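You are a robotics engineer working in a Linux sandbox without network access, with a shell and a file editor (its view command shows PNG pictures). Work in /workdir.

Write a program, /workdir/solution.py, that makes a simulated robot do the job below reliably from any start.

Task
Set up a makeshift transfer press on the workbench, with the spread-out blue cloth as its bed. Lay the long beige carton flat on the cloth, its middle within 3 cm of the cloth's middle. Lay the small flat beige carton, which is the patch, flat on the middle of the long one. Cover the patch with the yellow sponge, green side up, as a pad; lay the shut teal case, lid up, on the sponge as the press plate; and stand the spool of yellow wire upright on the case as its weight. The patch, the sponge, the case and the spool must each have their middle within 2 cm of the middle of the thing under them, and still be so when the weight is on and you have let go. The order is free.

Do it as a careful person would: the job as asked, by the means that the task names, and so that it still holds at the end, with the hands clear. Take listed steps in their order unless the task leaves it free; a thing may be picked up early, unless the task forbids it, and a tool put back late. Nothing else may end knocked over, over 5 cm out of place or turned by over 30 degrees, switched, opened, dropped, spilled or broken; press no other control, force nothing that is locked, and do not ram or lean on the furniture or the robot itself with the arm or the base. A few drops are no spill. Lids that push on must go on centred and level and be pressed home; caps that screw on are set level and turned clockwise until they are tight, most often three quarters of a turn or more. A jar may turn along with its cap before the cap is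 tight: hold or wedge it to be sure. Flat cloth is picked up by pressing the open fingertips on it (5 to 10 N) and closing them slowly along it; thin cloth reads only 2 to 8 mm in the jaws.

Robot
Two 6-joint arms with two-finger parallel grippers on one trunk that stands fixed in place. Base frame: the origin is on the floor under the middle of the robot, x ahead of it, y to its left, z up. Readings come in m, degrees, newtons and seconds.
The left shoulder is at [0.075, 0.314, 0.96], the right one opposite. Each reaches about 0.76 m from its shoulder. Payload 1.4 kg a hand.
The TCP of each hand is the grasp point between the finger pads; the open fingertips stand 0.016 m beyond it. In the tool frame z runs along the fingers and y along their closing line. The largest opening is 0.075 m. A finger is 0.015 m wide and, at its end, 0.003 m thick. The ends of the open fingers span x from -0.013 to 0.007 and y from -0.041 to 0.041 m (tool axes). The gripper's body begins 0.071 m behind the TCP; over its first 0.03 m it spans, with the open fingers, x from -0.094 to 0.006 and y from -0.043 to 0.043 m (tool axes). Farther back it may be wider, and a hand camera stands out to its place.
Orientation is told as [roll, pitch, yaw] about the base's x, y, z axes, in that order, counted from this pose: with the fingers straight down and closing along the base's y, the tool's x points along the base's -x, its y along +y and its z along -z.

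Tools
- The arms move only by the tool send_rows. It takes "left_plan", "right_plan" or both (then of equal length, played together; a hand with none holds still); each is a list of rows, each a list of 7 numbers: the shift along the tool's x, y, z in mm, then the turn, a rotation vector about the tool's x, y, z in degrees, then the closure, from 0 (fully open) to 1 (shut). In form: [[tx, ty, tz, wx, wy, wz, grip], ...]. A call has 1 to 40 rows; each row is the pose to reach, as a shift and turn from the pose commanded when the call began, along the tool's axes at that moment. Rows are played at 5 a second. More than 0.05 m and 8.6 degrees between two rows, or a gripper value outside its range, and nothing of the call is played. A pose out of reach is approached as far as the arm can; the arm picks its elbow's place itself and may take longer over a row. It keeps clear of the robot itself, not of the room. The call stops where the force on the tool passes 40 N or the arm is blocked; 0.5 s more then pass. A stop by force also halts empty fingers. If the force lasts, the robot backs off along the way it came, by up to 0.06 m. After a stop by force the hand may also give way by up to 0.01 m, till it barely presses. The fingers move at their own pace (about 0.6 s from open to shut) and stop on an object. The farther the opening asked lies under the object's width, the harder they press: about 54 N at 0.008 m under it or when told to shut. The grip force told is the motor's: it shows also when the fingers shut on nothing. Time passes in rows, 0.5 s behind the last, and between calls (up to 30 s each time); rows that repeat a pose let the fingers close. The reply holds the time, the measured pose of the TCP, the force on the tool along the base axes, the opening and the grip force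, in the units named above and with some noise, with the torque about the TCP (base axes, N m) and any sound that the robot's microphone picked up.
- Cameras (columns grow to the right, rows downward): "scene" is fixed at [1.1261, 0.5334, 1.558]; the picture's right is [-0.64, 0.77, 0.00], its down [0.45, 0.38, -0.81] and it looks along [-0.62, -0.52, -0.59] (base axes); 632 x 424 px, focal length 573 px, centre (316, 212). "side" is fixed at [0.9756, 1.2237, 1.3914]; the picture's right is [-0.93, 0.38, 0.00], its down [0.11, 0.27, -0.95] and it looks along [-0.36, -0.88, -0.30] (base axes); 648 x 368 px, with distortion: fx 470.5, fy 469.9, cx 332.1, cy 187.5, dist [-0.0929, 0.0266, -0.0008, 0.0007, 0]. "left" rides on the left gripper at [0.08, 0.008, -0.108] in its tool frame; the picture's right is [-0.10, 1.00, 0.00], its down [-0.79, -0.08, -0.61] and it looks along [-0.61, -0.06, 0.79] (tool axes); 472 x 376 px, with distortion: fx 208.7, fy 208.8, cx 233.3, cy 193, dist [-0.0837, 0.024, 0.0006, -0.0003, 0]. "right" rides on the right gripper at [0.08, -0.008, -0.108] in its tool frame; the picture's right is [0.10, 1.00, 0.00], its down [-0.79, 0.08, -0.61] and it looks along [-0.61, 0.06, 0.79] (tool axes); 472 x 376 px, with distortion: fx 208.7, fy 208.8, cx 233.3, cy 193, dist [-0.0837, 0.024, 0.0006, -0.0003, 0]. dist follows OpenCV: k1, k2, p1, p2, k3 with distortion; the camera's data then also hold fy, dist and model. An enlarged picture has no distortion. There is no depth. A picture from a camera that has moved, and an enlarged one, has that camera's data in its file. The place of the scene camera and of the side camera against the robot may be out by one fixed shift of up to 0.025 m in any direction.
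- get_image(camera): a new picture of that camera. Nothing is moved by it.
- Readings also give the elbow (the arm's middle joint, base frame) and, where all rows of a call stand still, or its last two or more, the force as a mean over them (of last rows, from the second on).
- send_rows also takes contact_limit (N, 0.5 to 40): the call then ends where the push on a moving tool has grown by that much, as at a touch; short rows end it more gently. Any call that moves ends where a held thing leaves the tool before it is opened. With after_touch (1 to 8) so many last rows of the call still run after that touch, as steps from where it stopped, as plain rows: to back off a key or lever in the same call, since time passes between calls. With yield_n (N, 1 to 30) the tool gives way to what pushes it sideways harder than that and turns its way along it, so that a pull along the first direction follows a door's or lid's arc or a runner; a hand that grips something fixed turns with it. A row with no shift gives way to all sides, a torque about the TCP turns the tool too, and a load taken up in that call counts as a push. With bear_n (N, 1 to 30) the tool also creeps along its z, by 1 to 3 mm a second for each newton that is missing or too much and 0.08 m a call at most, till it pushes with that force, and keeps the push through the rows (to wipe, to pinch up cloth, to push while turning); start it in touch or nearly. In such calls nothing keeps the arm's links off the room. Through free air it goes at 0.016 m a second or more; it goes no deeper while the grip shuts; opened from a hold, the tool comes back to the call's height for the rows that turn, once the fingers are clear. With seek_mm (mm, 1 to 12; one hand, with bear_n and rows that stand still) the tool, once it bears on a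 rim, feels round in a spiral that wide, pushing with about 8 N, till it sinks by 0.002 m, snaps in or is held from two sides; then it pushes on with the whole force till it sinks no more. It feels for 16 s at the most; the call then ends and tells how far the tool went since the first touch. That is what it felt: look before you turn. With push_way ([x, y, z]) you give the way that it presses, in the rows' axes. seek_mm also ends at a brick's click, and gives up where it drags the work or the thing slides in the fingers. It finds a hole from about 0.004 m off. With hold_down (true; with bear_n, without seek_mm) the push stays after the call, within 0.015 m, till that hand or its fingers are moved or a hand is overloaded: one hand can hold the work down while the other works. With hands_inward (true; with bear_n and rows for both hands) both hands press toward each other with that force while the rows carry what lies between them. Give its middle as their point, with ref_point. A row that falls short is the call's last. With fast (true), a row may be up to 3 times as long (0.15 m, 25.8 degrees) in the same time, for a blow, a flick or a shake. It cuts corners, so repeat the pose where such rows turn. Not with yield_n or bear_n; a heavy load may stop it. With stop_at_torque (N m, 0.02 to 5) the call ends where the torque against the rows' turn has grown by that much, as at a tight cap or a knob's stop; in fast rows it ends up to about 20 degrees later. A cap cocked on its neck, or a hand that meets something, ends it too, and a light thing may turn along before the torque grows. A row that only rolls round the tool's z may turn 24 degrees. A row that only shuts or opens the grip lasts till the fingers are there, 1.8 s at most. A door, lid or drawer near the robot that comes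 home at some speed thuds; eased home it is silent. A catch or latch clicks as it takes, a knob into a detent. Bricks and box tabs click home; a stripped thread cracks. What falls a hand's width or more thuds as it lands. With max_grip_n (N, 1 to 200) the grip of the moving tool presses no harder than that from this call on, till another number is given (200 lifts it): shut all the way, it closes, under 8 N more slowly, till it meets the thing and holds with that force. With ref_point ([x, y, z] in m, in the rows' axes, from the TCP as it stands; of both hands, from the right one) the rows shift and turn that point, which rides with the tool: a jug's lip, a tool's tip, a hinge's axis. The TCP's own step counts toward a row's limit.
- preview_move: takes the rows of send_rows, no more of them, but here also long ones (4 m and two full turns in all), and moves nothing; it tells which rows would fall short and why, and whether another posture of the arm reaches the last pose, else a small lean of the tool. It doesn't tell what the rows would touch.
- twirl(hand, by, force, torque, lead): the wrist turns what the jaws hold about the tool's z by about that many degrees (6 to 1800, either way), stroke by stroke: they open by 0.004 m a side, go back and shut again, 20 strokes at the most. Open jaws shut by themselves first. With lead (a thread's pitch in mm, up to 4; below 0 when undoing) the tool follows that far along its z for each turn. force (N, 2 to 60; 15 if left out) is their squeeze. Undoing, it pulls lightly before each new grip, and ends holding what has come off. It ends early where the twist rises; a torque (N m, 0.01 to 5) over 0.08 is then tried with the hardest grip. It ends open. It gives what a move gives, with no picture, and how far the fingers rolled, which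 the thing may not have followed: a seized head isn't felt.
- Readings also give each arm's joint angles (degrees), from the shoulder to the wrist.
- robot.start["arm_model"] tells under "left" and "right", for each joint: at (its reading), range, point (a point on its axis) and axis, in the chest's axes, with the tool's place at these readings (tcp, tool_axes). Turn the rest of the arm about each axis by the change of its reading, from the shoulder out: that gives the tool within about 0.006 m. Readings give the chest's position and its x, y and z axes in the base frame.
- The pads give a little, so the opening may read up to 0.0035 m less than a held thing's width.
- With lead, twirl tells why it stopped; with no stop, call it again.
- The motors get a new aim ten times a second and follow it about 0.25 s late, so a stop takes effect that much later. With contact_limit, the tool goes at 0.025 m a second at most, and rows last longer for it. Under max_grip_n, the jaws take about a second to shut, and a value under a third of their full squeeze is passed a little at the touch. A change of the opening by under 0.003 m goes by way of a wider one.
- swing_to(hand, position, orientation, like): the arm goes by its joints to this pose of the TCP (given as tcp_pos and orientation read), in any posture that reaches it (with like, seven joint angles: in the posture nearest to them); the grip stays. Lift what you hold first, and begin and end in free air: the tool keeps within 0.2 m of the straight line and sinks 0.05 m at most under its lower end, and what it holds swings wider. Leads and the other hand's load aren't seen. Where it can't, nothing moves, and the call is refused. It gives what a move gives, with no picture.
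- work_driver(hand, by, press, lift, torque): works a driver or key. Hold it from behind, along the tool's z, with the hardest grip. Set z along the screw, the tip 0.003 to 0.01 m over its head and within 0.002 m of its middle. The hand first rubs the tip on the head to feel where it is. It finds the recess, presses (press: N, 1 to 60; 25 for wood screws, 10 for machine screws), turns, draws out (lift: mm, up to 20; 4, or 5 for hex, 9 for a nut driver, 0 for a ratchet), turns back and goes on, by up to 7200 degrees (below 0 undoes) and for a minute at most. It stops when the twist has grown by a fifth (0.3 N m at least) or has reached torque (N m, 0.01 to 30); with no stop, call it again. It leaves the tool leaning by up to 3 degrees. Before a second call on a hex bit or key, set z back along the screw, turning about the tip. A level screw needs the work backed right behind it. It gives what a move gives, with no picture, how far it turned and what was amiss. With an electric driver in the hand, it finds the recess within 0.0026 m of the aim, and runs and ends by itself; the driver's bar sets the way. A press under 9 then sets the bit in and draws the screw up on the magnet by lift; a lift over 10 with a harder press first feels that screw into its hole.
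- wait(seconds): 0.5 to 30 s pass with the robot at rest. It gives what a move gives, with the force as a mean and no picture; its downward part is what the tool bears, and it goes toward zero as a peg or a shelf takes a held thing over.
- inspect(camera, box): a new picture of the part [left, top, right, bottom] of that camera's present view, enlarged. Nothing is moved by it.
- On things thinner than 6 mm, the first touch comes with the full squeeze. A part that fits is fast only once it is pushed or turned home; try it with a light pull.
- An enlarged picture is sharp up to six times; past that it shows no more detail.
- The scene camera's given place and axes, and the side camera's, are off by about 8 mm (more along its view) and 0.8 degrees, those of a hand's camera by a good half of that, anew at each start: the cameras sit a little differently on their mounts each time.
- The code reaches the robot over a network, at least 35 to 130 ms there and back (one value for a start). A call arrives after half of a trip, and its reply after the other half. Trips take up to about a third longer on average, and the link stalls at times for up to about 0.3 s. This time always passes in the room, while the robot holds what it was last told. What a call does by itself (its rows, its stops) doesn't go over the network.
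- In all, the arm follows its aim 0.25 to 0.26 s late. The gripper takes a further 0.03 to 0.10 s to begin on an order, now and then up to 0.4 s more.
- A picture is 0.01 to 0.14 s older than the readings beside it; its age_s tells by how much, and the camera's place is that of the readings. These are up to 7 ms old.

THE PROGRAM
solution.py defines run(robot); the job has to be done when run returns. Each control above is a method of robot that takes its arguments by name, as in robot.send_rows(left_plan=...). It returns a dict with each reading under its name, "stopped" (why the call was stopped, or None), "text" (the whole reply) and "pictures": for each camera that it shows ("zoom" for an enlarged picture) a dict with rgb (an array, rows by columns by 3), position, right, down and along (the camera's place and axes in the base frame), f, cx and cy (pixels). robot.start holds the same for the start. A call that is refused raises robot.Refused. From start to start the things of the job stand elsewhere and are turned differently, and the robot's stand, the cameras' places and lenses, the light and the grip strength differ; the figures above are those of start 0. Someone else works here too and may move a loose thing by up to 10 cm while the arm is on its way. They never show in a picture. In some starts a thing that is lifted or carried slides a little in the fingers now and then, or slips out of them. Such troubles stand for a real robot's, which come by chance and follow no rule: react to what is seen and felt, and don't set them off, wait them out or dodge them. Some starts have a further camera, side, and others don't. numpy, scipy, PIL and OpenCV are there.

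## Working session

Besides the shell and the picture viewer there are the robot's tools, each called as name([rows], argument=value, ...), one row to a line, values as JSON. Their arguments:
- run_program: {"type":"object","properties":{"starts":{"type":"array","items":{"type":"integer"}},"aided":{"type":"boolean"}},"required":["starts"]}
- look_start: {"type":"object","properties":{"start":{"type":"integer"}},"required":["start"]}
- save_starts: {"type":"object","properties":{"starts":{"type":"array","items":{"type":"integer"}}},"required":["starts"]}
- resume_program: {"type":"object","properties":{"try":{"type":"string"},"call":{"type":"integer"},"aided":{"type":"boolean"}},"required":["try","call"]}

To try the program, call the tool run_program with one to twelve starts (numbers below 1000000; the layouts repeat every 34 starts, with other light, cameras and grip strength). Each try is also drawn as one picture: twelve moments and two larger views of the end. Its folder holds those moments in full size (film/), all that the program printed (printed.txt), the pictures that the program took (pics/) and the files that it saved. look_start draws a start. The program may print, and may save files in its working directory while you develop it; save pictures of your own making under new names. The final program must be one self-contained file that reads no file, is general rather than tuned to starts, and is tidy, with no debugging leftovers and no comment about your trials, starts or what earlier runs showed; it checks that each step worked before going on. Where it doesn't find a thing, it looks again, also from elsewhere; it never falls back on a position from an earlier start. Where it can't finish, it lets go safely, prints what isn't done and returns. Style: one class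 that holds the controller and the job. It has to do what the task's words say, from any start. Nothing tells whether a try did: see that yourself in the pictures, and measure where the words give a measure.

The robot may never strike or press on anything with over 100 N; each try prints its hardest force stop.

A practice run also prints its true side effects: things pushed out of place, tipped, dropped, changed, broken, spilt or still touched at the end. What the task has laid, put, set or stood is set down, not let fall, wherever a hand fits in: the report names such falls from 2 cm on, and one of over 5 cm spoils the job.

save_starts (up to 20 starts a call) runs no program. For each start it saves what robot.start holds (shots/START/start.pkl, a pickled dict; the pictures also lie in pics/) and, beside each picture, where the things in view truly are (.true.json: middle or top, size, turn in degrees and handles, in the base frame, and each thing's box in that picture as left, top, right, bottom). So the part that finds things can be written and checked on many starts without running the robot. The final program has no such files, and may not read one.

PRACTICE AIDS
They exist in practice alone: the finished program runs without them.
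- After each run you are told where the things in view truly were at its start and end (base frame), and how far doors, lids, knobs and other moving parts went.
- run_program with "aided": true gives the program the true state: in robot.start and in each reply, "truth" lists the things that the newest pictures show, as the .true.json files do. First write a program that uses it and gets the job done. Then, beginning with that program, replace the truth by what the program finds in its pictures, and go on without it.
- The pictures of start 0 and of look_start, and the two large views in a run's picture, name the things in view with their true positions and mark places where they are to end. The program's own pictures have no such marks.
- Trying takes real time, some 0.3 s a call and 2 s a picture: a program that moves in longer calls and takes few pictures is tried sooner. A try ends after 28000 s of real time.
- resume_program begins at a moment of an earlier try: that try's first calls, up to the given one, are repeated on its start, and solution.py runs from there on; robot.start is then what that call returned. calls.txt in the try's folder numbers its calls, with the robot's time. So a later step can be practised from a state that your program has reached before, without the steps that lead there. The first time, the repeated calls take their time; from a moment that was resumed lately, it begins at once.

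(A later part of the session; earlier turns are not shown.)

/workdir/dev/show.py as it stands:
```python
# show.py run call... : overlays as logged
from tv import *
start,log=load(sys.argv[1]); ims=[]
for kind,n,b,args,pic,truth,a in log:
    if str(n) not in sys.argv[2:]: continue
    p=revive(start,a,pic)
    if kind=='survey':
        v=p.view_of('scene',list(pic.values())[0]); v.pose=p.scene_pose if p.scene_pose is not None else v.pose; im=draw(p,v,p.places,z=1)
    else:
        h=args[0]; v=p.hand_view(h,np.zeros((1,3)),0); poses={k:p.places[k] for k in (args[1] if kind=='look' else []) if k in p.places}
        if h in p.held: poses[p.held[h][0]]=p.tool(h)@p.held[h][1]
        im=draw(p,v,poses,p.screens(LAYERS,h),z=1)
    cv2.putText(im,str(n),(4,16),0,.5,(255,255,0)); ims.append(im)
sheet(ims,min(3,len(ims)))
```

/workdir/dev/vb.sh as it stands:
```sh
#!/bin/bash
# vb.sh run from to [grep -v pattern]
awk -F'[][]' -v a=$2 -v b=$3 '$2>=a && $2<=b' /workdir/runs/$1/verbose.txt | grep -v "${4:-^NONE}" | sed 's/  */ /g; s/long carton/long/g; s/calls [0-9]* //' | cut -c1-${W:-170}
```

View /workdir/dev/v.png

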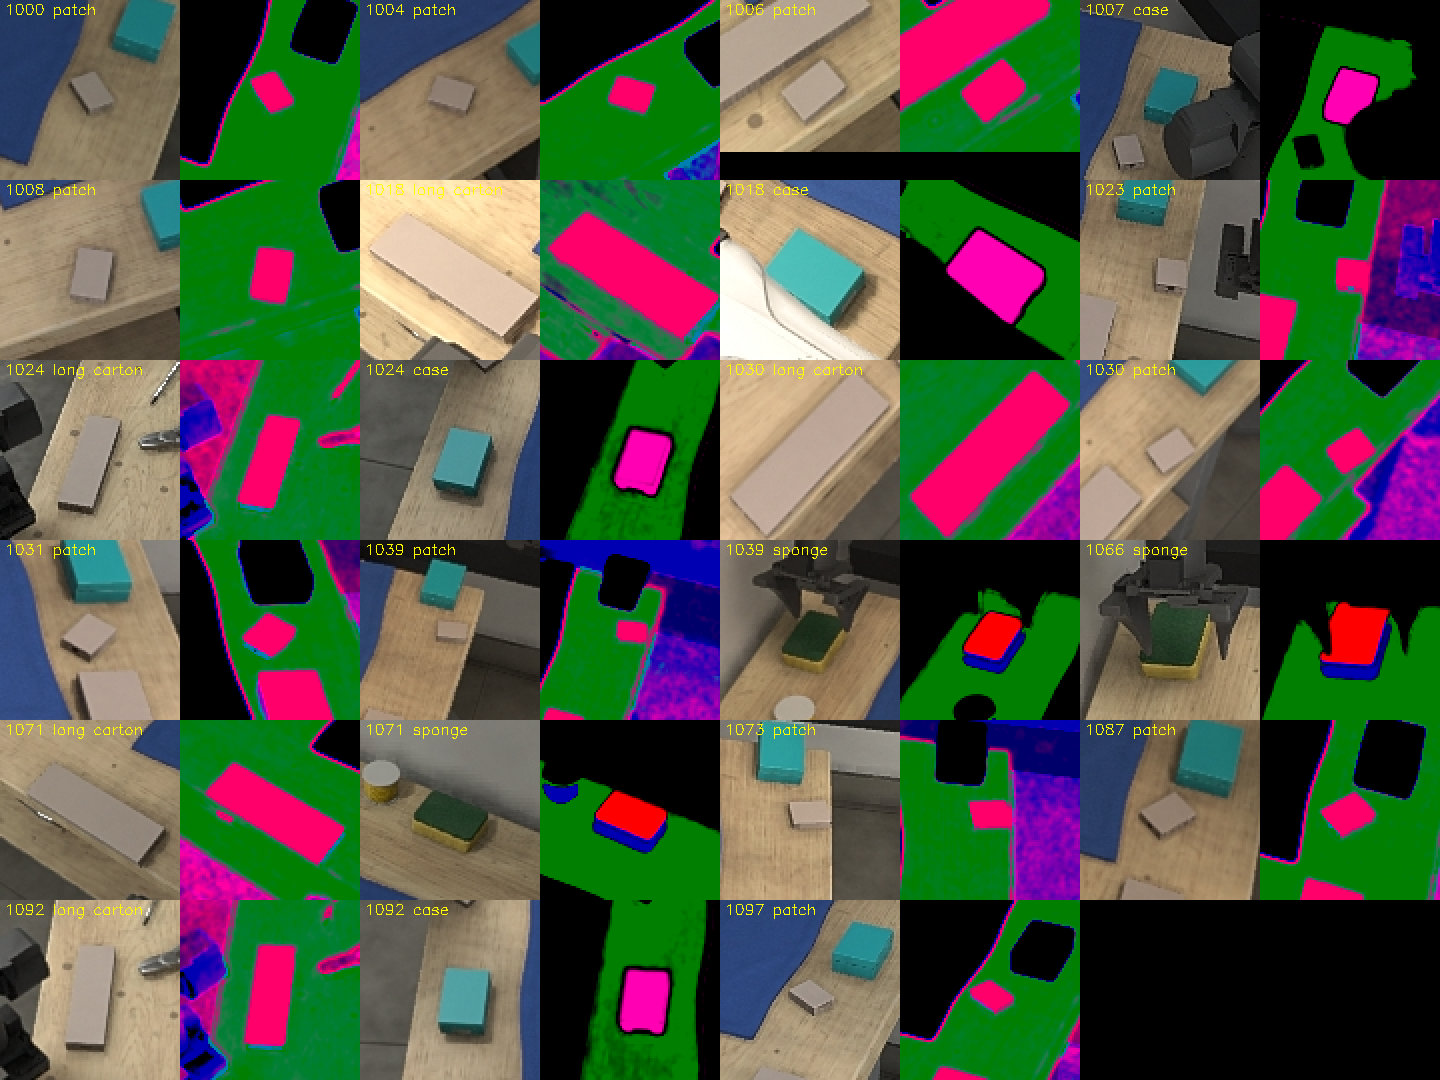

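run_program(starts=[1018,1024,1058,1092,1030,1039,1071,1000,1006,1073,1007,1004], aided=true)

```text
start 1018: the program ran to its end; ended at 295 s after 187 calls; force stops 0; side effects: none; picture: runs/043_start1018/film.png
truly, at the start (base frame, m): test leads carton middle [0.666, 0.16, 0.908], turned 90.0 degrees; microfibre cloth middle [0.474, -0.069, 0.903], its own corners [[0.654, -0.224, 0.903], [0.627, 0.099, 0.904], [0.305, 0.079, 0.903], [0.331, -0.243, 0.905]], 100% lying open; bits carton middle [0.526, 0.143, 0.906], turned -80.0 degrees; sponge middle [0.361, -0.336, 0.916]; teal bit case middle [0.389, 0.155, 0.908], turned 90.0 degrees; small yellow wire spool middle [0.694, -0.262, 0.92], turned 159.0 degrees; bit case lid middle [0.389, 0.155, 0.921], turned 90.0 degrees
truly, at the end (base frame, m): test leads carton middle [0.471, -0.065, 0.913], turned 48.0 degrees; microfibre cloth middle [0.474, -0.069, 0.903], its own corners [[0.654, -0.224, 0.903], [0.627, 0.099, 0.904], [0.305, 0.079, 0.903], [0.331, -0.243, 0.905]], 100% lying open; bits carton middle [0.473, -0.064, 0.927], turned -130.0 degrees; sponge middle [0.472, -0.062, 0.948]; teal bit case middle [0.478, -0.068, 0.972], turned 48.0 degrees; small yellow wire spool middle [0.477, -0.061, 1.01], turned -178.0 degrees; bit case lid middle [0.478, -0.068, 0.985], turned 48.0 degrees
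truly, parts that move: right steel bench drawer slides from 0 (shut) to 415 (open) mm: 0 at the start, 0 to 0 on the way, 0 at the end
The press is set up.

start 1024: the program ran to its end; ended at 610 s after 379 calls; force stops 0; side effects: case e3 tipped; picture: runs/043_start1024/film.png
truly, at the start (base frame, m): test leads carton middle [0.609, 0.317, 0.908], turned 135.0 degrees; microfibre cloth middle [0.526, -0.067, 0.903], its own corners [[0.762, -0.049, 0.903], [0.515, 0.16, 0.904], [0.301, -0.082, 0.903], [0.547, -0.291, 0.905]], 100% lying open; bits carton middle [0.443, 0.201, 0.906], turned -168.0 degrees; sponge middle [0.676, -0.315, 0.916]; teal bit case middle [0.349, 0.073, 0.908], turned 135.0 degrees; small yellow wire spool middle [0.806, -0.133, 0.92], turned 143.0 degrees; bit case lid middle [0.349, 0.073, 0.921], turned 135.0 degrees; right steel bench drawer middle [0.64, 0.167, 0.778], slid to 0.0 (shut 0.0, open 0.415); pliers middle [0.771, 0.295, 0.908], turned 165.0 degrees
truly, at the end (base frame, m): test leads carton middle [0.37, -0.04, 0.913], turned 43.0 degrees; microfibre cloth middle [0.492, -0.057, 0.903], its own corners [[0.728, -0.033, 0.903], [0.474, 0.166, 0.904], [0.265, -0.078, 0.901], [0.518, -0.272, 0.905]], 100% lying open; bits carton middle [0.338, -0.025, 0.927], turned 117.0 degrees; sponge middle [0.516, -0.22, 0.922]; teal bit case middle [0.559, -0.14, 0.93], turned 66.0 degrees; small yellow wire spool middle [0.806, -0.133, 0.92], turned 143.0 degrees; bit case lid middle [0.559, -0.127, 0.93], turned 67.0 degrees
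truly, parts that move: right steel bench drawer slides from 0 (shut) to 415 (open) mm: 0 at the start, 0 to 0 on the way, 0 at the end; parts scale tare button slides from 0 (shut) to 2 (open) mm: -0 at the start, -0 to -0 on the way, -0 at the end
Looking again: the patch is not where it was
Looking again: the fingers did not get a good hold of the patch
Looking again: the fingers did not get a good hold of the patch
Looking again: the fingers did not get a good hold of the case
Looking again: the fingers did not get a good hold of the patch
Looking again: the fingers did not get a good hold of the case
Looking again: the fingers did not get a good hold of the patch
Looking again: the pile is not as it was
Looking again: the patch is not where it was
Looking again: the fingers did not get a good hold of the patch
Looking again: the fingers did not get a good hold of the patch
Not done, since time and again the fingers did not get a good hold of the patch. Not in place: long carton, patch, sponge, case, spool.

start 1058: the program ran to its end; ended at 1806 s after 1415 calls; force stops 0; side effects: none; picture: runs/043_start1058/film.png
truly, at the start (base frame, m): test leads carton middle [0.609, 0.317, 0.908], turned 135.0 degrees; microfibre cloth middle [0.526, -0.067, 0.903], its own corners [[0.762, -0.049, 0.903], [0.515, 0.16, 0.904], [0.301, -0.082, 0.903], [0.547, -0.291, 0.905]], 100% lying open; bits carton middle [0.443, 0.201, 0.906], turned -168.0 degrees; sponge middle [0.676, -0.315, 0.916]; teal bit case middle [0.349, 0.073, 0.908], turned 135.0 degrees; small yellow wire spool middle [0.806, -0.133, 0.92], turned 143.0 degrees; bit case lid middle [0.349, 0.073, 0.921], turned 135.0 degrees; right steel bench drawer middle [0.64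, 0.167, 0.778], slid to 0.0 (shut 0.0, open 0.415); pliers middle [0.771, 0.295, 0.908], turned 165.0 degrees
truly, at the end (base frame, m): test leads carton middle [0.528, -0.091, 0.913], turned 49.0 degrees; microfibre cloth middle [0.527, -0.067, 0.903], its own corners [[0.762, -0.049, 0.903], [0.515, 0.16, 0.904], [0.303, -0.084, 0.903], [0.549, -0.29, 0.905]], 100% lying open; bits carton middle [0.443, 0.201, 0.906], turned -168.0 degrees; sponge middle [0.676, -0.315, 0.916]; teal bit case middle [0.349, 0.073, 0.908], turned 135.0 degrees; small yellow wire spool middle [0.806, -0.133, 0.92], turned 143.0 degrees; bit case lid middle [0.349, 0.073, 0.921], turned 135.0 degrees
truly, parts that move: right steel bench drawer slides from 0 (shut) to 415 (open) mm: 0 at the start, 0 to 0 on the way, 0 at the end; parts scale tare button slides from 0 (shut) to 2 (open) mm: -0 at the start, -0 to -0 on the way, -0 at the end
Looking again: the long carton is not where it was
Not done, since it took too many steps. Not in place: patch, sponge, case, spool.

start 1092: the program ran to its end; ended at 296 s after 181 calls; force stops 0; side effects: none; picture: runs/043_start1092/film.png
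truly, at the start (base frame, m): test leads carton middle [0.609, 0.317, 0.908], turned 135.0 degrees; microfibre cloth middle [0.526, -0.067, 0.903], its own corners [[0.762, -0.049, 0.903], [0.515, 0.16, 0.904], [0.301, -0.082, 0.903], [0.547, -0.291, 0.905]], 100% lying open; bits carton middle [0.443, 0.201, 0.906], turned -168.0 degrees; sponge middle [0.676, -0.315, 0.916]; teal bit case middle [0.349, 0.073, 0.908], turned 135.0 degrees; small yellow wire spool middle [0.806, -0.133, 0.92], turned 143.0 degrees; bit case lid middle [0.349, 0.073, 0.921], turned 135.0 degrees; right steel bench drawer middle [0.64, 0.167, 0.778], slid to 0.0 (shut 0.0, open 0.415); pliers middle [0.771, 0.295, 0.908], turned 165.0 degrees
truly, at the end (base frame, m): test leads carton middle [0.524, -0.07, 0.913], turned 50.0 degrees; microfibre cloth middle [0.526, -0.067, 0.903], its own corners [[0.762, -0.049, 0.903], [0.515, 0.16, 0.904], [0.301, -0.082, 0.903], [0.547, -0.291, 0.905]], 100% lying open; bits carton middle [0.524, -0.07, 0.927], turned 140.0 degrees; sponge middle [0.526, -0.068, 0.948]; teal bit case middle [0.527, -0.071, 0.972], turned 118.0 degrees; small yellow wire spool middle [0.524, -0.066, 1.01], turned 152.0 degrees; bit case lid middle [0.527, -0.071, 0.985], turned 118.0 degrees
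truly, parts that move: right steel bench drawer slides from 0 (shut) to 415 (open) mm: 0 at the start, 0 to 0 on the way, 0 at the end; parts scale tare button slides from 0 (shut) to 2 (open) mm: -0 at the start, -0 to -0 on the way, -0 at the end
The press is set up.

start 1030: the program ran to its end; ended at 438 s after 245 calls; force stops 0; side effects: none; picture: runs/043_start1030/film.png
truly, at the start (base frame, m): test leads carton middle [0.825, 0.184, 0.908], turned 90.0 degrees; microfibre cloth middle [0.574, -0.069, 0.903], its own corners [[0.754, -0.224, 0.903], [0.727, 0.099, 0.904], [0.405, 0.079, 0.903], [0.431, -0.243, 0.905]], 100% lying open; bits carton middle [0.683, 0.195, 0.906], turned 78.0 degrees; sponge middle [0.515, -0.321, 0.916]; teal bit case middle [0.576, 0.155, 0.908], turned 90.0 degrees; small yellow wire spool middle [0.82, -0.225, 0.92], turned -174.0 degrees; bit case lid middle [0.576, 0.155, 0.921], turned 90.0 degrees
truly, at the end (base frame, m): test leads carton middle [0.581, -0.065, 0.913], turned 55.0 degrees; microfibre cloth middle [0.574, -0.069, 0.903], its own corners [[0.752, -0.223, 0.903], [0.727, 0.099, 0.904], [0.405, 0.079, 0.903], [0.431, -0.243, 0.905]], 100% lying open; bits carton middle [0.581, -0.065, 0.927], turned 26.0 degrees; sponge middle [0.583, -0.064, 0.948]; teal bit case middle [0.591, -0.069, 0.972], turned 53.0 degrees; small yellow wire spool middle [0.585, -0.064, 1.01], turned -146.0 degrees; bit case lid middle [0.591, -0.069, 0.985], turned 53.0 degrees
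truly, parts that move: right steel bench drawer slides from 0 (shut) to 415 (open) mm: 0 at the start, 0 to 0 on the way, 0 at the end
Looking again: the long carton lies otherwise than thought
The press is set up.

start 1039: the program ran to its end; ended at 304 s after 195 calls; force stops 0; side effects: none; picture: runs/043_start1039/film.png
truly, at the start (base frame, m): test leads carton middle [0.666, 0.141, 0.908], turned 90.0 degrees; microfibre cloth middle [0.474, -0.069, 0.903], its own corners [[0.654, -0.224, 0.903], [0.627, 0.099, 0.904], [0.305, 0.079, 0.903], [0.331, -0.243, 0.905]], 100% lying open; bits carton middle [0.405, 0.188, 0.906], turned -169.0 degrees; sponge middle [0.447, -0.352, 0.916]; teal bit case middle [0.325, 0.155, 0.908], turned 90.0 degrees; small yellow wire spool middle [0.601, -0.306, 0.92], turned 120.0 degrees; bit case lid middle [0.325, 0.155, 0.921], turned 90.0 degrees; insulating tape middle [0.855, -0.161, 0.909], turned 90.0 degrees; pliers middle [0.781, 0.014, 0.908], turned 120.0 degrees
truly, at the end (base frame, m): test leads carton middle [0.474, -0.068, 0.913], turned 46.0 degrees; microfibre cloth middle [0.474, -0.069, 0.903], its own corners [[0.654, -0.224, 0.903], [0.627, 0.099, 0.904], [0.305, 0.079, 0.903], [0.331, -0.243, 0.905]], 100% lying open; bits carton middle [0.474, -0.068, 0.927], turned 136.0 degrees; sponge middle [0.477, -0.066, 0.948]; teal bit case middle [0.477, -0.069, 0.972], turned 46.0 degrees; small yellow wire spool middle [0.476, -0.068, 1.01], turned 157.0 degrees; bit case lid middle [0.477, -0.069, 0.985], turned 46.0 degrees
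truly, parts that move: right steel bench drawer slides from 0 (shut) to 415 (open) mm: 0 at the start, 0 to 0 on the way, 0 at the end
The press is set up.

start 1071: the program ran to its end; ended at 333 s after 212 calls; force stops 0; side effects: none; picture: runs/043_start1071/film.png
truly, at the start (base frame, m): test leads carton middle [0.705, 0.19, 0.908], turned 90.0 degrees; microfibre cloth middle [0.574, -0.069, 0.903], its own corners [[0.754, -0.224, 0.903], [0.727, 0.099, 0.904], [0.405, 0.079, 0.903], [0.431, -0.243, 0.905]], 100% lying open; bits carton middle [0.551, 0.149, 0.906], turned -137.0 degrees; sponge middle [0.611, -0.372, 0.916]; teal bit case middle [0.478, 0.155, 0.908], turned 90.0 degrees; small yellow wire spool middle [0.737, -0.387, 0.92], turned 163.0 degrees; bit case lid middle [0.478, 0.155, 0.921], turned 90.0 degrees
truly, at the end (base frame, m): test leads carton middle [0.578, -0.067, 0.913], turned 59.0 degrees; microfibre cloth middle [0.574, -0.069, 0.903], its own corners [[0.754, -0.224, 0.903], [0.727, 0.099, 0.904], [0.405, 0.079, 0.903], [0.431, -0.243, 0.905]], 100% lying open; bits carton middle [0.58, -0.067, 0.927], turned -153.0 degrees; sponge middle [0.58, -0.065, 0.948]; teal bit case middle [0.584, -0.066, 0.972], turned 116.0 degrees; small yellow wire spool middle [0.579, -0.064, 1.01], turned -149.0 degrees; bit case lid middle [0.584, -0.066, 0.985], turned 116.0 degrees
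truly, parts that move: right steel bench drawer slides from 0 (shut) to 415 (open) mm: 0 at the start, 0 to 0 on the way, 0 at the end
Looking again: the fingers did not get a good hold of the patch
Looking again: the left arm was stopped
The press is set up.

start 1000: the program ran to its end; ended at 325 s after 208 calls; force stops 0; side effects: none; picture: runs/043_start1000/film.png
truly, at the start (base frame, m): test leads carton middle [0.769, 0.167, 0.908], turned 90.0 degrees; microfibre cloth middle [0.474, -0.069, 0.903], its own corners [[0.654, -0.224, 0.903], [0.627, 0.099, 0.904], [0.305, 0.079, 0.903], [0.331, -0.243, 0.905]], 100% lying open; bits carton middle [0.519, 0.129, 0.906], turned -43.0 degrees; sponge middle [0.381, -0.292, 0.916]; teal bit case middle [0.414, 0.155, 0.908], turned 90.0 degrees; small yellow wire spool middle [0.679, -0.322, 0.92], turned 134.0 degrees; bit case lid middle [0.414, 0.155, 0.921], turned 90.0 degrees
truly, at the end (base frame, m): test leads carton middle [0.477, -0.072, 0.913], turned 53.0 degrees; microfibre cloth middle [0.474, -0.069, 0.903], its own corners [[0.654, -0.224, 0.903], [0.627, 0.099, 0.904], [0.305, 0.079, 0.903], [0.331, -0.243, 0.905]], 100% lying open; bits carton middle [0.476, -0.072, 0.927], turned -63.0 degrees; sponge middle [0.475, -0.071, 0.948]; teal bit case middle [0.475, -0.074, 0.972], turned 48.0 degrees; small yellow wire spool middle [0.478, -0.07, 1.01], turned 157.0 degrees; bit case lid middle [0.475, -0.074, 0.985], turned 48.0 degrees
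truly, parts that move: right steel bench drawer slides from 0 (shut) to 415 (open) mm: 0 at the start, 0 to 0 on the way, 0 at the end
Looking again: the fingers did not get a good hold of the long carton
Looking again: the patch is not where it was
The press is set up.

start 1006: the program ran to its end; ended at 330 s after 199 calls; force stops 0; side effects: none; picture: runs/043_start1006/film.png
truly, at the start (base frame, m): test leads carton middle [0.732, 0.137, 0.908], turned 90.0 degrees; microfibre cloth middle [0.574, -0.069, 0.903], its own corners [[0.754, -0.224, 0.903], [0.727, 0.099, 0.904], [0.405, 0.079, 0.903], [0.431, -0.243, 0.905]], 100% lying open; bits carton middle [0.725, 0.192, 0.906], turned -85.0 degrees; sponge middle [0.487, -0.31, 0.916]; teal bit case middle [0.522, 0.155, 0.908], turned 90.0 degrees; small yellow wire spool middle [0.735, -0.413, 0.92], turned 179.0 degrees; bit case lid middle [0.522, 0.155, 0.921], turned 90.0 degrees
truly, at the end (base frame, m): test leads carton middle [0.575, -0.062, 0.913], turned 57.0 degrees; microfibre cloth middle [0.574, -0.069, 0.903], its own corners [[0.754, -0.224, 0.903], [0.727, 0.099, 0.904], [0.405, 0.079, 0.903], [0.431, -0.243, 0.905]], 100% lying open; bits carton middle [0.575, -0.061, 0.927], turned -126.0 degrees; sponge middle [0.576, -0.06, 0.948]; teal bit case middle [0.575, -0.063, 0.972], turned 55.0 degrees; small yellow wire spool middle [0.574, -0.06, 1.01], turned -143.0 degrees; bit case lid middle [0.575, -0.063, 0.985], turned 55.0 degrees
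truly, parts that move: right steel bench drawer slides from 0 (shut) to 415 (open) mm: 0 at the start, 0 to 0 on the way, 0 at the end
The press is set up.

start 1073: the program ran to its end; ended at 608 s after 424 calls; force stops 0; side effects: none; picture: runs/043_start1073/film.png
truly, at the start (base frame, m): test leads carton middle [0.666, 0.141, 0.908], turned 90.0 degrees; microfibre cloth middle [0.474, -0.069, 0.903], its own corners [[0.654, -0.224, 0.903], [0.627, 0.099, 0.904], [0.305, 0.079, 0.903], [0.331, -0.243, 0.905]], 100% lying open; bits carton middle [0.405, 0.188, 0.906], turned -169.0 degrees; sponge middle [0.447, -0.352, 0.916]; teal bit case middle [0.325, 0.155, 0.908], turned 90.0 degrees; small yellow wire spool middle [0.601, -0.306, 0.92], turned 120.0 degrees; bit case lid middle [0.325, 0.155, 0.921], turned 90.0 degrees; insulating tape middle [0.855, -0.161, 0.909], turned 90.0 degrees; pliers middle [0.781, 0.014, 0.908], turned 120.0 degrees
truly, at the end (base frame, m): test leads carton middle [0.482, -0.07, 0.913], turned 48.0 degrees; microfibre cloth middle [0.474, -0.069, 0.903], its own corners [[0.654, -0.224, 0.903], [0.627, 0.099, 0.904], [0.305, 0.079, 0.903], [0.331, -0.243, 0.905]], 100% lying open; bits carton middle [0.481, 0.076, 0.911], turned 143.0 degrees; sponge middle [0.409, -0.084, 0.929]; teal bit case middle [0.383, 0.006, 0.913], turned 39.0 degrees; small yellow wire spool middle [0.601, -0.306, 0.92], turned 120.0 degrees; bit case lid middle [0.383, 0.006, 0.926], turned 39.0 degrees
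truly, parts that move: right steel bench drawer slides from 0 (shut) to 415 (open) mm: 0 at the start, 0 to 0 on the way, 0 at the end
Looking again: the patch is not where it was
Looking again: the patch is not where it was
Looking again: the fingers did not get a good hold of the patch
Looking again: the fingers did not get a good hold of the patch
Looking again: the fingers did not get a good hold of the patch
Looking again: the fingers did not get a good hold of the patch
Looking again: the fingers did not get a good hold of the patch
Looking again: the fingers did not get a good hold of the patch
Not done, since time and again the fingers did not get a good hold of the patch. Not in place: patch, sponge, case, spool.

start 1007: the program ran to its end; ended at 339 s after 188 calls; force stops 0; side effects: none; picture: runs/043_start1007/film.png
truly, at the start (base frame, m): test leads carton middle [0.594, 0.397, 0.908], turned 135.0 degrees; microfibre cloth middle [0.526, 0.004, 0.903], its own corners [[0.762, 0.021, 0.903], [0.515, 0.231, 0.904], [0.301, -0.011, 0.903], [0.547, -0.22, 0.905]], 100% lying open; bits carton middle [0.421, 0.181, 0.906], turned 166.0 degrees; sponge middle [0.684, -0.276, 0.916]; teal bit case middle [0.337, 0.132, 0.908], turned 135.0 degrees; small yellow wire spool middle [0.789, -0.139, 0.92], turned -108.0 degrees; bit case lid middle [0.337, 0.132, 0.921], turned 135.0 degrees; right steel bench drawer middle [0.64, 0.238, 0.778], slid to 0.0 (shut 0.0, open 0.415)
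truly, at the end (base frame, m): test leads carton middle [0.531, 0.007, 0.913], turned 54.0 degrees; microfibre cloth middle [0.526, 0.004, 0.903], its own corners [[0.762, 0.021, 0.903], [0.515, 0.231, 0.904], [0.301, -0.011, 0.903], [0.547, -0.22, 0.905]], 100% lying open; bits carton middle [0.532, 0.003, 0.927], turned 118.0 degrees; sponge middle [0.532, 0.008, 0.948]; teal bit case middle [0.532, 0.002, 0.972], turned 120.0 degrees; small yellow wire spool middle [0.531, 0.004, 1.01], turned -87.0 degrees; bit case lid middle [0.532, 0.002, 0.985], turned 120.0 degrees
truly, parts that move: right steel bench drawer slides from 0 (shut) to 415 (open) mm: 0 at the start, 0 to 0 on the way, 0 at the end; parts scale tare button slides from 0 (shut) to 2 (open) mm: -0 at the start, -0 to -0 on the way, -0 at the end
The press is set up.

start 1004: the program ran to its end; ended at 337 s after 203 calls; force stops 0; side effects: none; picture: runs/043_start1004/film.png
truly, at the start (base frame, m): test leads carton middle [0.818, 0.137, 0.908], turned 90.0 degrees; microfibre cloth middle [0.524, -0.119, 0.903], its own corners [[0.704, -0.274, 0.903], [0.677, 0.049, 0.904], [0.355, 0.029, 0.903], [0.381, -0.293, 0.905]], 100% lying open; bits carton middle [0.596, 0.093, 0.906], turned -142.0 degrees; sponge middle [0.579, -0.439, 0.916]; teal bit case middle [0.485, 0.105, 0.908], turned 90.0 degrees; small yellow wire spool middle [0.711, -0.432, 0.92], turned 88.0 degrees; bit case lid middle [0.485, 0.105, 0.921], turned 90.0 degrees
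truly, at the end (base frame, m): test leads carton middle [0.524, -0.122, 0.913], turned 47.0 degrees; microfibre cloth middle [0.524, -0.119, 0.903], its own corners [[0.704, -0.274, 0.903], [0.677, 0.049, 0.904], [0.355, 0.029, 0.903], [0.381, -0.293, 0.905]], 100% lying open; bits carton middle [0.525, -0.125, 0.927], turned -156.0 degrees; sponge middle [0.527, -0.124, 0.948]; teal bit case middle [0.527, -0.125, 0.972], turned 113.0 degrees; small yellow wire spool middle [0.523, -0.126, 1.01], turned 133.0 degrees; bit case lid middle [0.527, -0.125, 0.985], turned 113.0 degrees
truly, parts that move: right steel bench drawer slides from 0 (shut) to 415 (open) mm: 0 at the start, 0 to 0 on the way, 0 at the end
The press is set up.
```

```bash
cd /workdir; W=150 dev/vb.sh 043_start1073 0 175 "RAISED\|grip \|glide\|travel\|spool\|== pick\|== put" | head -90
```

```text
[10] survey [484.9 -56.3] [0.474, -0.069, 0.903] []
[10] sponge [ 454.9 -343.7 900. ] y-1 t0.0 TRUE [ 447. -352. 916.] y90 tNone
[10] case [330.8 171.8 900. ] y-1 t0.0 TRUE [325. 155. 908.] y180 t0
[10] long [674.8 158.5 900. ] y0 t0.0 TRUE [666. 141. 908.] y180 t0
[10] patch [411.5 208.5 900. ] y101 t0.0 TRUE [405. 188. 906.] y-79 t0
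[10] == move ['long'] clock 8.7 real 13
[16] calib left [-1.2 0.5 6.1] {'scene': array([ 0.2, -0.3, 5.1]), 'left': array([ 0.2, -0.3, 4.9]), 'right': array([ 0. , -0.2, 4.8])}
[19] look left True err [-1.7 18.3 -0.3] [-0.4 1.2 0.4] {'long': 0.86}
[19] long [674.8 158.5 900. ] y3 t0.0 TRUE [666. 141. 908.] y180 t0
[22] look left True err [ 6.2 22.5 -3.7] [-0.4 1.3 0.4] {'long': 0.91}
[22] long [674.8 158.5 900. ] y2 t0.0 TRUE [666. 141. 908.] y180 t0
[28] look left False err [ 6.2 22.5 -3.7] [-0.4 1.3 0.4] {}
[28] held long 0.78 [10.2 -0.2 13.5] [483.4 -55.8 933.8] y-40 t0.9 TRUE [478. -71. 938.] y138 t1
[31] look left False err [ 6.2 22.5 -3.7] [-0.4 1.3 0.4] {}
[31] held long 0.8 [10.2 -0.2 13.4] [484.4 -56.1 921.7] y-40 t0.1 TRUE [478. -71. 926.] y138 t0
[37] look left True err [ 5.7 21. -5.4] [-0.5 1.2 0.5] {'long': 1.0}
[37] long [485.7 -56.6 906. ] y-40 t0.0 TRUE [479. -72. 913.] y138 t0
[41] survey [485. -56.5] [0.474, -0.069, 0.903] ['long']
[41] sponge [ 455. -343.7 900. ] y-1 t0.0 TRUE [ 447. -352. 916.] y90 tNone
[41] case [330.6 171.9 900. ] y-0 t0.0 TRUE [325. 155. 908.] y180 t0
[41] patch [411.6 205.2 900. ] y-79 t0.0 TRUE [405. 188. 906.] y-79 t0
[41] long [487.7 -59.8 906. ] y-43 t0.0 TRUE [479. -72. 913.] y138 t0
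[41] == move ['patch'] clock 61.3 real 68
[44] look left True err [ 0.6 18.3 -0.2] [-0.4 0.7 0.4] {'patch': 0.97}
[44] patch [411.6 205.2 900. ] y-76 t0.0 TRUE [405. 188. 906.] y-79 t0
[48] look left True err [ 1.6 17.9 -1.2] [-0.2 0.7 0.3] {'patch': 0.95}
[48] patch [411.6 205.2 900. ] y-76 t0.0 TRUE [405. 188. 906.] y-79 t0
[56] look left True err [ 5.4 21.3 -1.4] [-0.4 1. 0.5] {'long': 0.89}
[56] long [487.7 -59.8 906. ] y-40 t0.0 TRUE [479. -72. 913.] y138 t0
[56] held patch 0.82 [ 9.6 -0.4 18.7] [538.3 3.4 961.3] y-130 t0.3 TRUE [532. -11. 966.] y229 t6
[60] look left True err [ 8.9 19.1 -5.4] [-0.1 1.9 0.2] {'long': 0.83}
[60] long [487.7 -59.8 906. ] y-40 t0.0 TRUE [479. -72. 913.] y138 t0
[60] held patch 0.46 [ 9.8 -0.1 17. ] [489.4 -61.2 930.1] y-130 t1.4 TRUE [482. -74. 935.] y228 t4
[66] look left True err [ 9.4 16.6 -5. ] [-0.2 1.4 0.3] {'long': 1.0, 'patch': 0.62}
[66] long [487.5 -59.7 906. ] y-40 t0.0 TRUE [479. -72. 913.] y138 t0
[66] patch [488.7 -60.7 921.9] y-130 t0.6 TRUE [480. -73. 927.] y228 t0
[69] survey [484.9 -56.5] [0.474, -0.069, 0.903] ['long', 'patch']
[69] sponge [ 455. -343.7 900. ] y-1 t0.0 TRUE [ 447. -352. 916.] y90 tNone
[69] case [330.7 171.9 900. ] y-0 t0.0 TRUE [325. 155. 908.] y180 t0
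[69] long [487.6 -59.7 906. ] y-43 t0.0 TRUE [479. -72. 913.] y138 t0
[69] patch [487.8 -60.3 922. ] y-132 t0.5 TRUE [480. -73. 927.] y228 t0
[69] == move ['sponge'] clock 105.4 real 112
[87] calib right [ 0.8 -3.6 5.6] {'scene': array([ 0.2, -0.3, 5.1]), 'left': array([ 0.2, -0.3, 4.9]), 'right': array([ 0. , -0.2, 4.8])}
[90] look right True err [ 4.8 12.3 -6.6] [-1.1 4. 0.7] {'sponge': 0.98}
[90] sponge [ 455. -343.7 900. ] y2 t0.0 TRUE [ 447. -352. 916.] y90 tNone
[93] look right True err [ 6.1 12.3 -7.8] [-1.3 4.2 0.9] {'sponge': 0.98}
[93] sponge [ 455. -343.7 900. ] y2 t0.0 TRUE [ 447. -352. 916.] y90 tNone
[99] look right True err [ 8.1 5.7 -8.1] [-1.3 4. 0.8] {'long': 0.75, 'patch': 0.85}
[99] long [487.5 -59.6 906. ] y-41 t0.0 TRUE [479. -72. 913.] y138 t0
[99] patch [488.1 -60.5 921.7] y-130 t0.3 TRUE [480. -73. 927.] y228 t0
[99] held sponge 0.97 [11.8 0.2 25.5] [ 523.8 -133.1 967.6] y29 t0.1 TRUE [ 514. -145. 984.] y90 tNone
[103] look right False err [ 6.8 3. -9.6] [-0.7 4.1 0.4] {'long': 0.8, 'patch': 0.15}
[103] long [487.7 -59.2 906. ] y-41 t0.0 TRUE [479. -72. 913.] y138 t0
[103] patch [488.1 -60.5 921.7] y-130 t0.3 TRUE [480. -73. 927.] y228 t0
[103] held sponge 0.98 [11.8 0.2 25.4] [486.7 -62.9 947.9] y29 t0.7 TRUE [479. -75. 964.] y90 tNone
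[109] look right True err [ 6.3 2.5 -9.2] [-0.7 4.1 0.4] {'long': 0.95, 'patch': 0.0, 'sponge': 0.55}
[109] long [487.7 -59.3 906. ] y-41 t0.0 TRUE [479. -72. 913.] y138 t0
[109] patch [488.1 -60.5 921.7] y-130 t0.3 TRUE [480. -73. 927.] y228 t0
[109] sponge [489.8 -58.3 933.9] y29 t0.4 TRUE [481. -71. 949.] y90 tNone
[112] survey [484.9 -56.5] [0.474, -0.069, 0.903] ['long', 'patch', 'sponge']
[112] case [330.6 171.9 900. ] y-0 t0.0 TRUE [325. 155. 908.] y180 t0
[112] long [487.6 -59.7 906. ] y-43 t0.0 TRUE [479. -72. 913.] y138 t0
[112] patch [487.9 -60.9 922. ] y-131 t0.0 TRUE [480. -73. 927.] y228 t0
[112] sponge [489.1 -58.6 935.1] y28 t0.8 TRUE [481. -71. 949.] y90 tNone
[112] == move ['case'] clock 163.7 real 220
[115] look left True err [-0. 19.5 -1. ] [-0.6 1. 0.6] {'case': 1.0}
[115] case [330.6 171.9 900. ] y2 t0.0 TRUE [325. 155. 908.] y180 t0
[118] look left True err [ 0.8 19.2 -2.3] [-0.8 1.2 0.9] {'case': 1.0}
[118] case [330.6 171.9 900. ] y2 t0.0 TRUE [325. 155. 908.] y180 t0
[124] look left True err [ 2.4 19. -3. ] [-0.2 0.6 0.2] {'long': 0.92, 'patch': 0.07, 'sponge': 0.99}
[124] long [487.6 -59.7 906. ] y-40 t0.0 TRUE [479. -72. 913.] y138 t0
[124] patch [487.9 -60.9 922. ] y-131 t0.0 TRUE [480. -73. 927.] y228 t0
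[124] sponge [488.9 -58. 933.8] y30 t1.0 TRUE [481. -71. 949.] y90 tNone
[124] held case 0.79 [ 2.5 1.2 27.6] [ 530.1 3.5 1002.6] y-40 t1.1 TRUE [ 514. -4. 1013.] y138 t0
[129] look left True err [ 6.6 18.6 -5.1] [-0.5 1. 0.5] {'long': 0.91, 'patch': 0.11, 'sponge': 0.76}
[129] long [487.5 -59.8 906. ] y-40 t0.0 TRUE [479. -72. 913.] y138 t0
[129] patch [487.9 -60.9 922. ] y-131 t0.0 TRUE [480. -73. 927.] y228 t0
[129] sponge [489. -58.1 933.7] y30 t1.2 TRUE [481. -71. 949.] y90 tNone
[129] held case 0.73 [ 2.5 1.3 28.1] [492.6 -61.3 973.9] y-40 t0.7 TRUE [474. -66. 985.] y138 t1
[136] look left True err [ 6.8 16.4 -4.4] [-0.5 1.4 0.5] {'long': 0.74, 'patch': 0.0, 'sponge': 0.29, 'case': 0.68}
[136] long [487.5 -59.6 906. ] y-39 t0.0 TRUE [479. -72. 913.] y138 t0
[136] patch [487.9 -60.9 922. ] y-131 t0.0 TRUE [480. -73. 927.] y228 t0
[136] sponge [488.8 -58.2 934. ] y30 t0.5 TRUE [481. -71. 949.] y90 tNone
[136] case [476.3 -52.8 965.7] y-40 t0.4 TRUE [469. -65. 973.] y138 t0
[139] survey [484.9 -56.5] [0.474, -0.069, 0.903] ['long', 'patch', 'sponge', 'case']
[139] long [487.6 -59.7 906. ] y-43 t0.0 TRUE [479. -72. 913.] y138 t0
[139] patch [488. -61.1 922. ] y-133 t0.0 TRUE [480. -73. 927.] y228 t0
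[139] sponge [489.2 -58.6 934.6] y28 t0.5 TRUE [481. -71. 949.] y90 tNone
[139] case [475.4 -52. 966.2] y-42 t0.5 TRUE [469. -65. 973.] y138 t0
[139] == move ['case'] clock 207.6 real 289
```

```bash
cd /workdir; W=150 dev/vb.sh 043_start1073 140 300 "RAISED\|grip \|glide\|travel\|== pick\|== put\|\] long" | head -100; cd dev; python show.py 043_start1073 10 118 124 129 136 139
```

```text
[142] look left True err [ 6.8 16. -3.5] [-0.5 1.4 0.6] {'long': 0.59, 'patch': 0.0, 'sponge': 0.26, 'case': 0.64}
[142] long [487.3 -60.1 906. ] y-41 t0.0 TRUE [479. -72. 913.] y138 t0
[142] patch [488. -61.1 922. ] y-133 t0.0 TRUE [480. -73. 927.] y228 t0
[142] sponge [489.4 -58.2 933.8] y29 t0.4 TRUE [481. -71. 949.] y90 tNone
[142] case [476.7 -52.1 966. ] y-40 t1.2 TRUE [469. -65. 973.] y138 t0
[145] look left True err [ 7.4 16.8 -3.7] [-0.5 1.6 0.6] {'long': 1.0, 'patch': 0.0, 'sponge': 0.28, 'case': 0.5}
[145] long [487.3 -59.8 906. ] y-40 t0.0 TRUE [479. -72. 913.] y138 t0
[145] patch [488. -61.1 922. ] y-133 t0.0 TRUE [480. -73. 927.] y228 t0
[145] sponge [489.3 -58.3 933.6] y30 t0.6 TRUE [481. -71. 949.] y90 tNone
[145] case [476.5 -53. 965.6] y-40 t0.4 TRUE [469. -65. 973.] y138 t0
[152] look left True err [10.1 15.6 -5.4] [-0.6 1.6 0.8] {'long': 0.98, 'patch': 0.0, 'sponge': 1.0}
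[152] long [487.3 -59.8 906. ] y-40 t0.0 TRUE [479. -72. 913.] y138 t0
[152] patch [488. -61.1 922. ] y-133 t0.0 TRUE [480. -73. 927.] y228 t0
[152] sponge [488.8 -58.2 934. ] y30 t0.2 TRUE [481. -71. 949.] y90 tNone
[152] held case 0.79 [ 1.1 1.7 34.6] [ 441. -117.2 995.5] y-40 t0.3 TRUE [ 417. -116. 1008.] y139 t1
[156] look left True err [ 5.7 14.3 -5. ] [-0.6 1.2 0.7] {'long': 0.89, 'patch': 0.15, 'sponge': 0.77}
[156] long [486.8 -60.4 906. ] y-40 t0.0 TRUE [479. -72. 913.] y138 t0
[156] patch [488. -61.1 922. ] y-133 t0.0 TRUE [480. -73. 927.] y228 t0
[156] sponge [489.4 -59.9 933.6] y30 t0.8 TRUE [481. -71. 949.] y90 tNone
[156] held case 0.8 [ 0.4 2. 36.8] [485.2 -65. 980.6] y-40 t0.3 TRUE [461. -63. 994.] y138 t1
[162] look left False err [ 5.7 14.3 -5. ] [-0.6 1.2 0.7] {'long': 0.03, 'patch': 0.0, 'sponge': 0.19, 'case': 0.2}
[162] long [486.8 -60.4 906. ] y-40 t0.0 TRUE [479. -72. 913.] y138 t0
[162] patch [488. -61.1 922. ] y-133 t0.0 TRUE [480. -73. 927.] y228 t0
[162] sponge [489.4 -59.9 933.6] y30 t0.8 TRUE [475. -64. 956.] y90 tNone
[162] case [487.8 -59.9 965.6] y-40 t0.0 TRUE [437. -29. 948.] y135 t38
[171] survey [484.9 -56.5] [0.474, -0.069, 0.903] ['long']
[171] spool [ 609.3 -297.5 900. ] y41 t0.0 TRUE [ 601. -306. 920.] y210 t0
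[171] long [487.5 -59.9 906. ] y-43 t0.0 TRUE [479. -72. 913.] y138 t0
[171] == look_around [] clock 247.7 real 373
[210] == move ['patch'] clock 288.8 real 433
[213] look right False err [ 6.3 2.5 -9.2] [-0.7 4.1 0.4] {'patch': 0.26}
[213] patch [657.8 -85.2 906. ] y20 t0.0 TRUE [480. -73. 927.] y228 t0
[220] survey [484.9 -56.3] [0.474, -0.069, 0.903] ['long']
[220] spool [ 609.3 -297.5 900. ] y41 t0.0 TRUE [ 601. -306. 920.] y210 t0
[220] long [487.5 -59.9 906. ] y-43 t0.0 TRUE [479. -72. 913.] y138 t0
[220] case [539.7 -63.1 906. ] y162 t0.0 TRUE [437. -29. 948.] y135 t38
[220] == look_around [] clock 301.3 real 451
[257] == move ['patch'] clock 340.7 real 500
[260] look left True err [-19.3 40. -11.7] [-1.1 1.4 1.2] {'patch': 0.56}
[260] patch [692.8 306.7 900. ] y-6 t0.0 TRUE [480. -73. 927.] y228 t0
[263] look left False err [-19.3 40. -11.7] [-1.1 1.4 1.2] {'patch': 0.41}
[263] patch [692.8 306.7 900. ] y-6 t0.0 TRUE [480. -73. 927.] y228 t0
[269] survey [484.9 -56.5] [0.474, -0.069, 0.903] ['long']
[269] spool [ 609.3 -297.5 900. ] y41 t0.0 TRUE [ 601. -306. 920.] y210 t0
[269] long [487.5 -59.9 906. ] y-43 t0.0 TRUE [479. -72. 913.] y138 t0
[269] case [539.7 -63.1 906. ] y162 t0.0 TRUE [437. -29. 948.] y135 t38
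[269] == look_around [] clock 361.4 real 521
[300] == move ['patch'] clock 399.5 real 562
```

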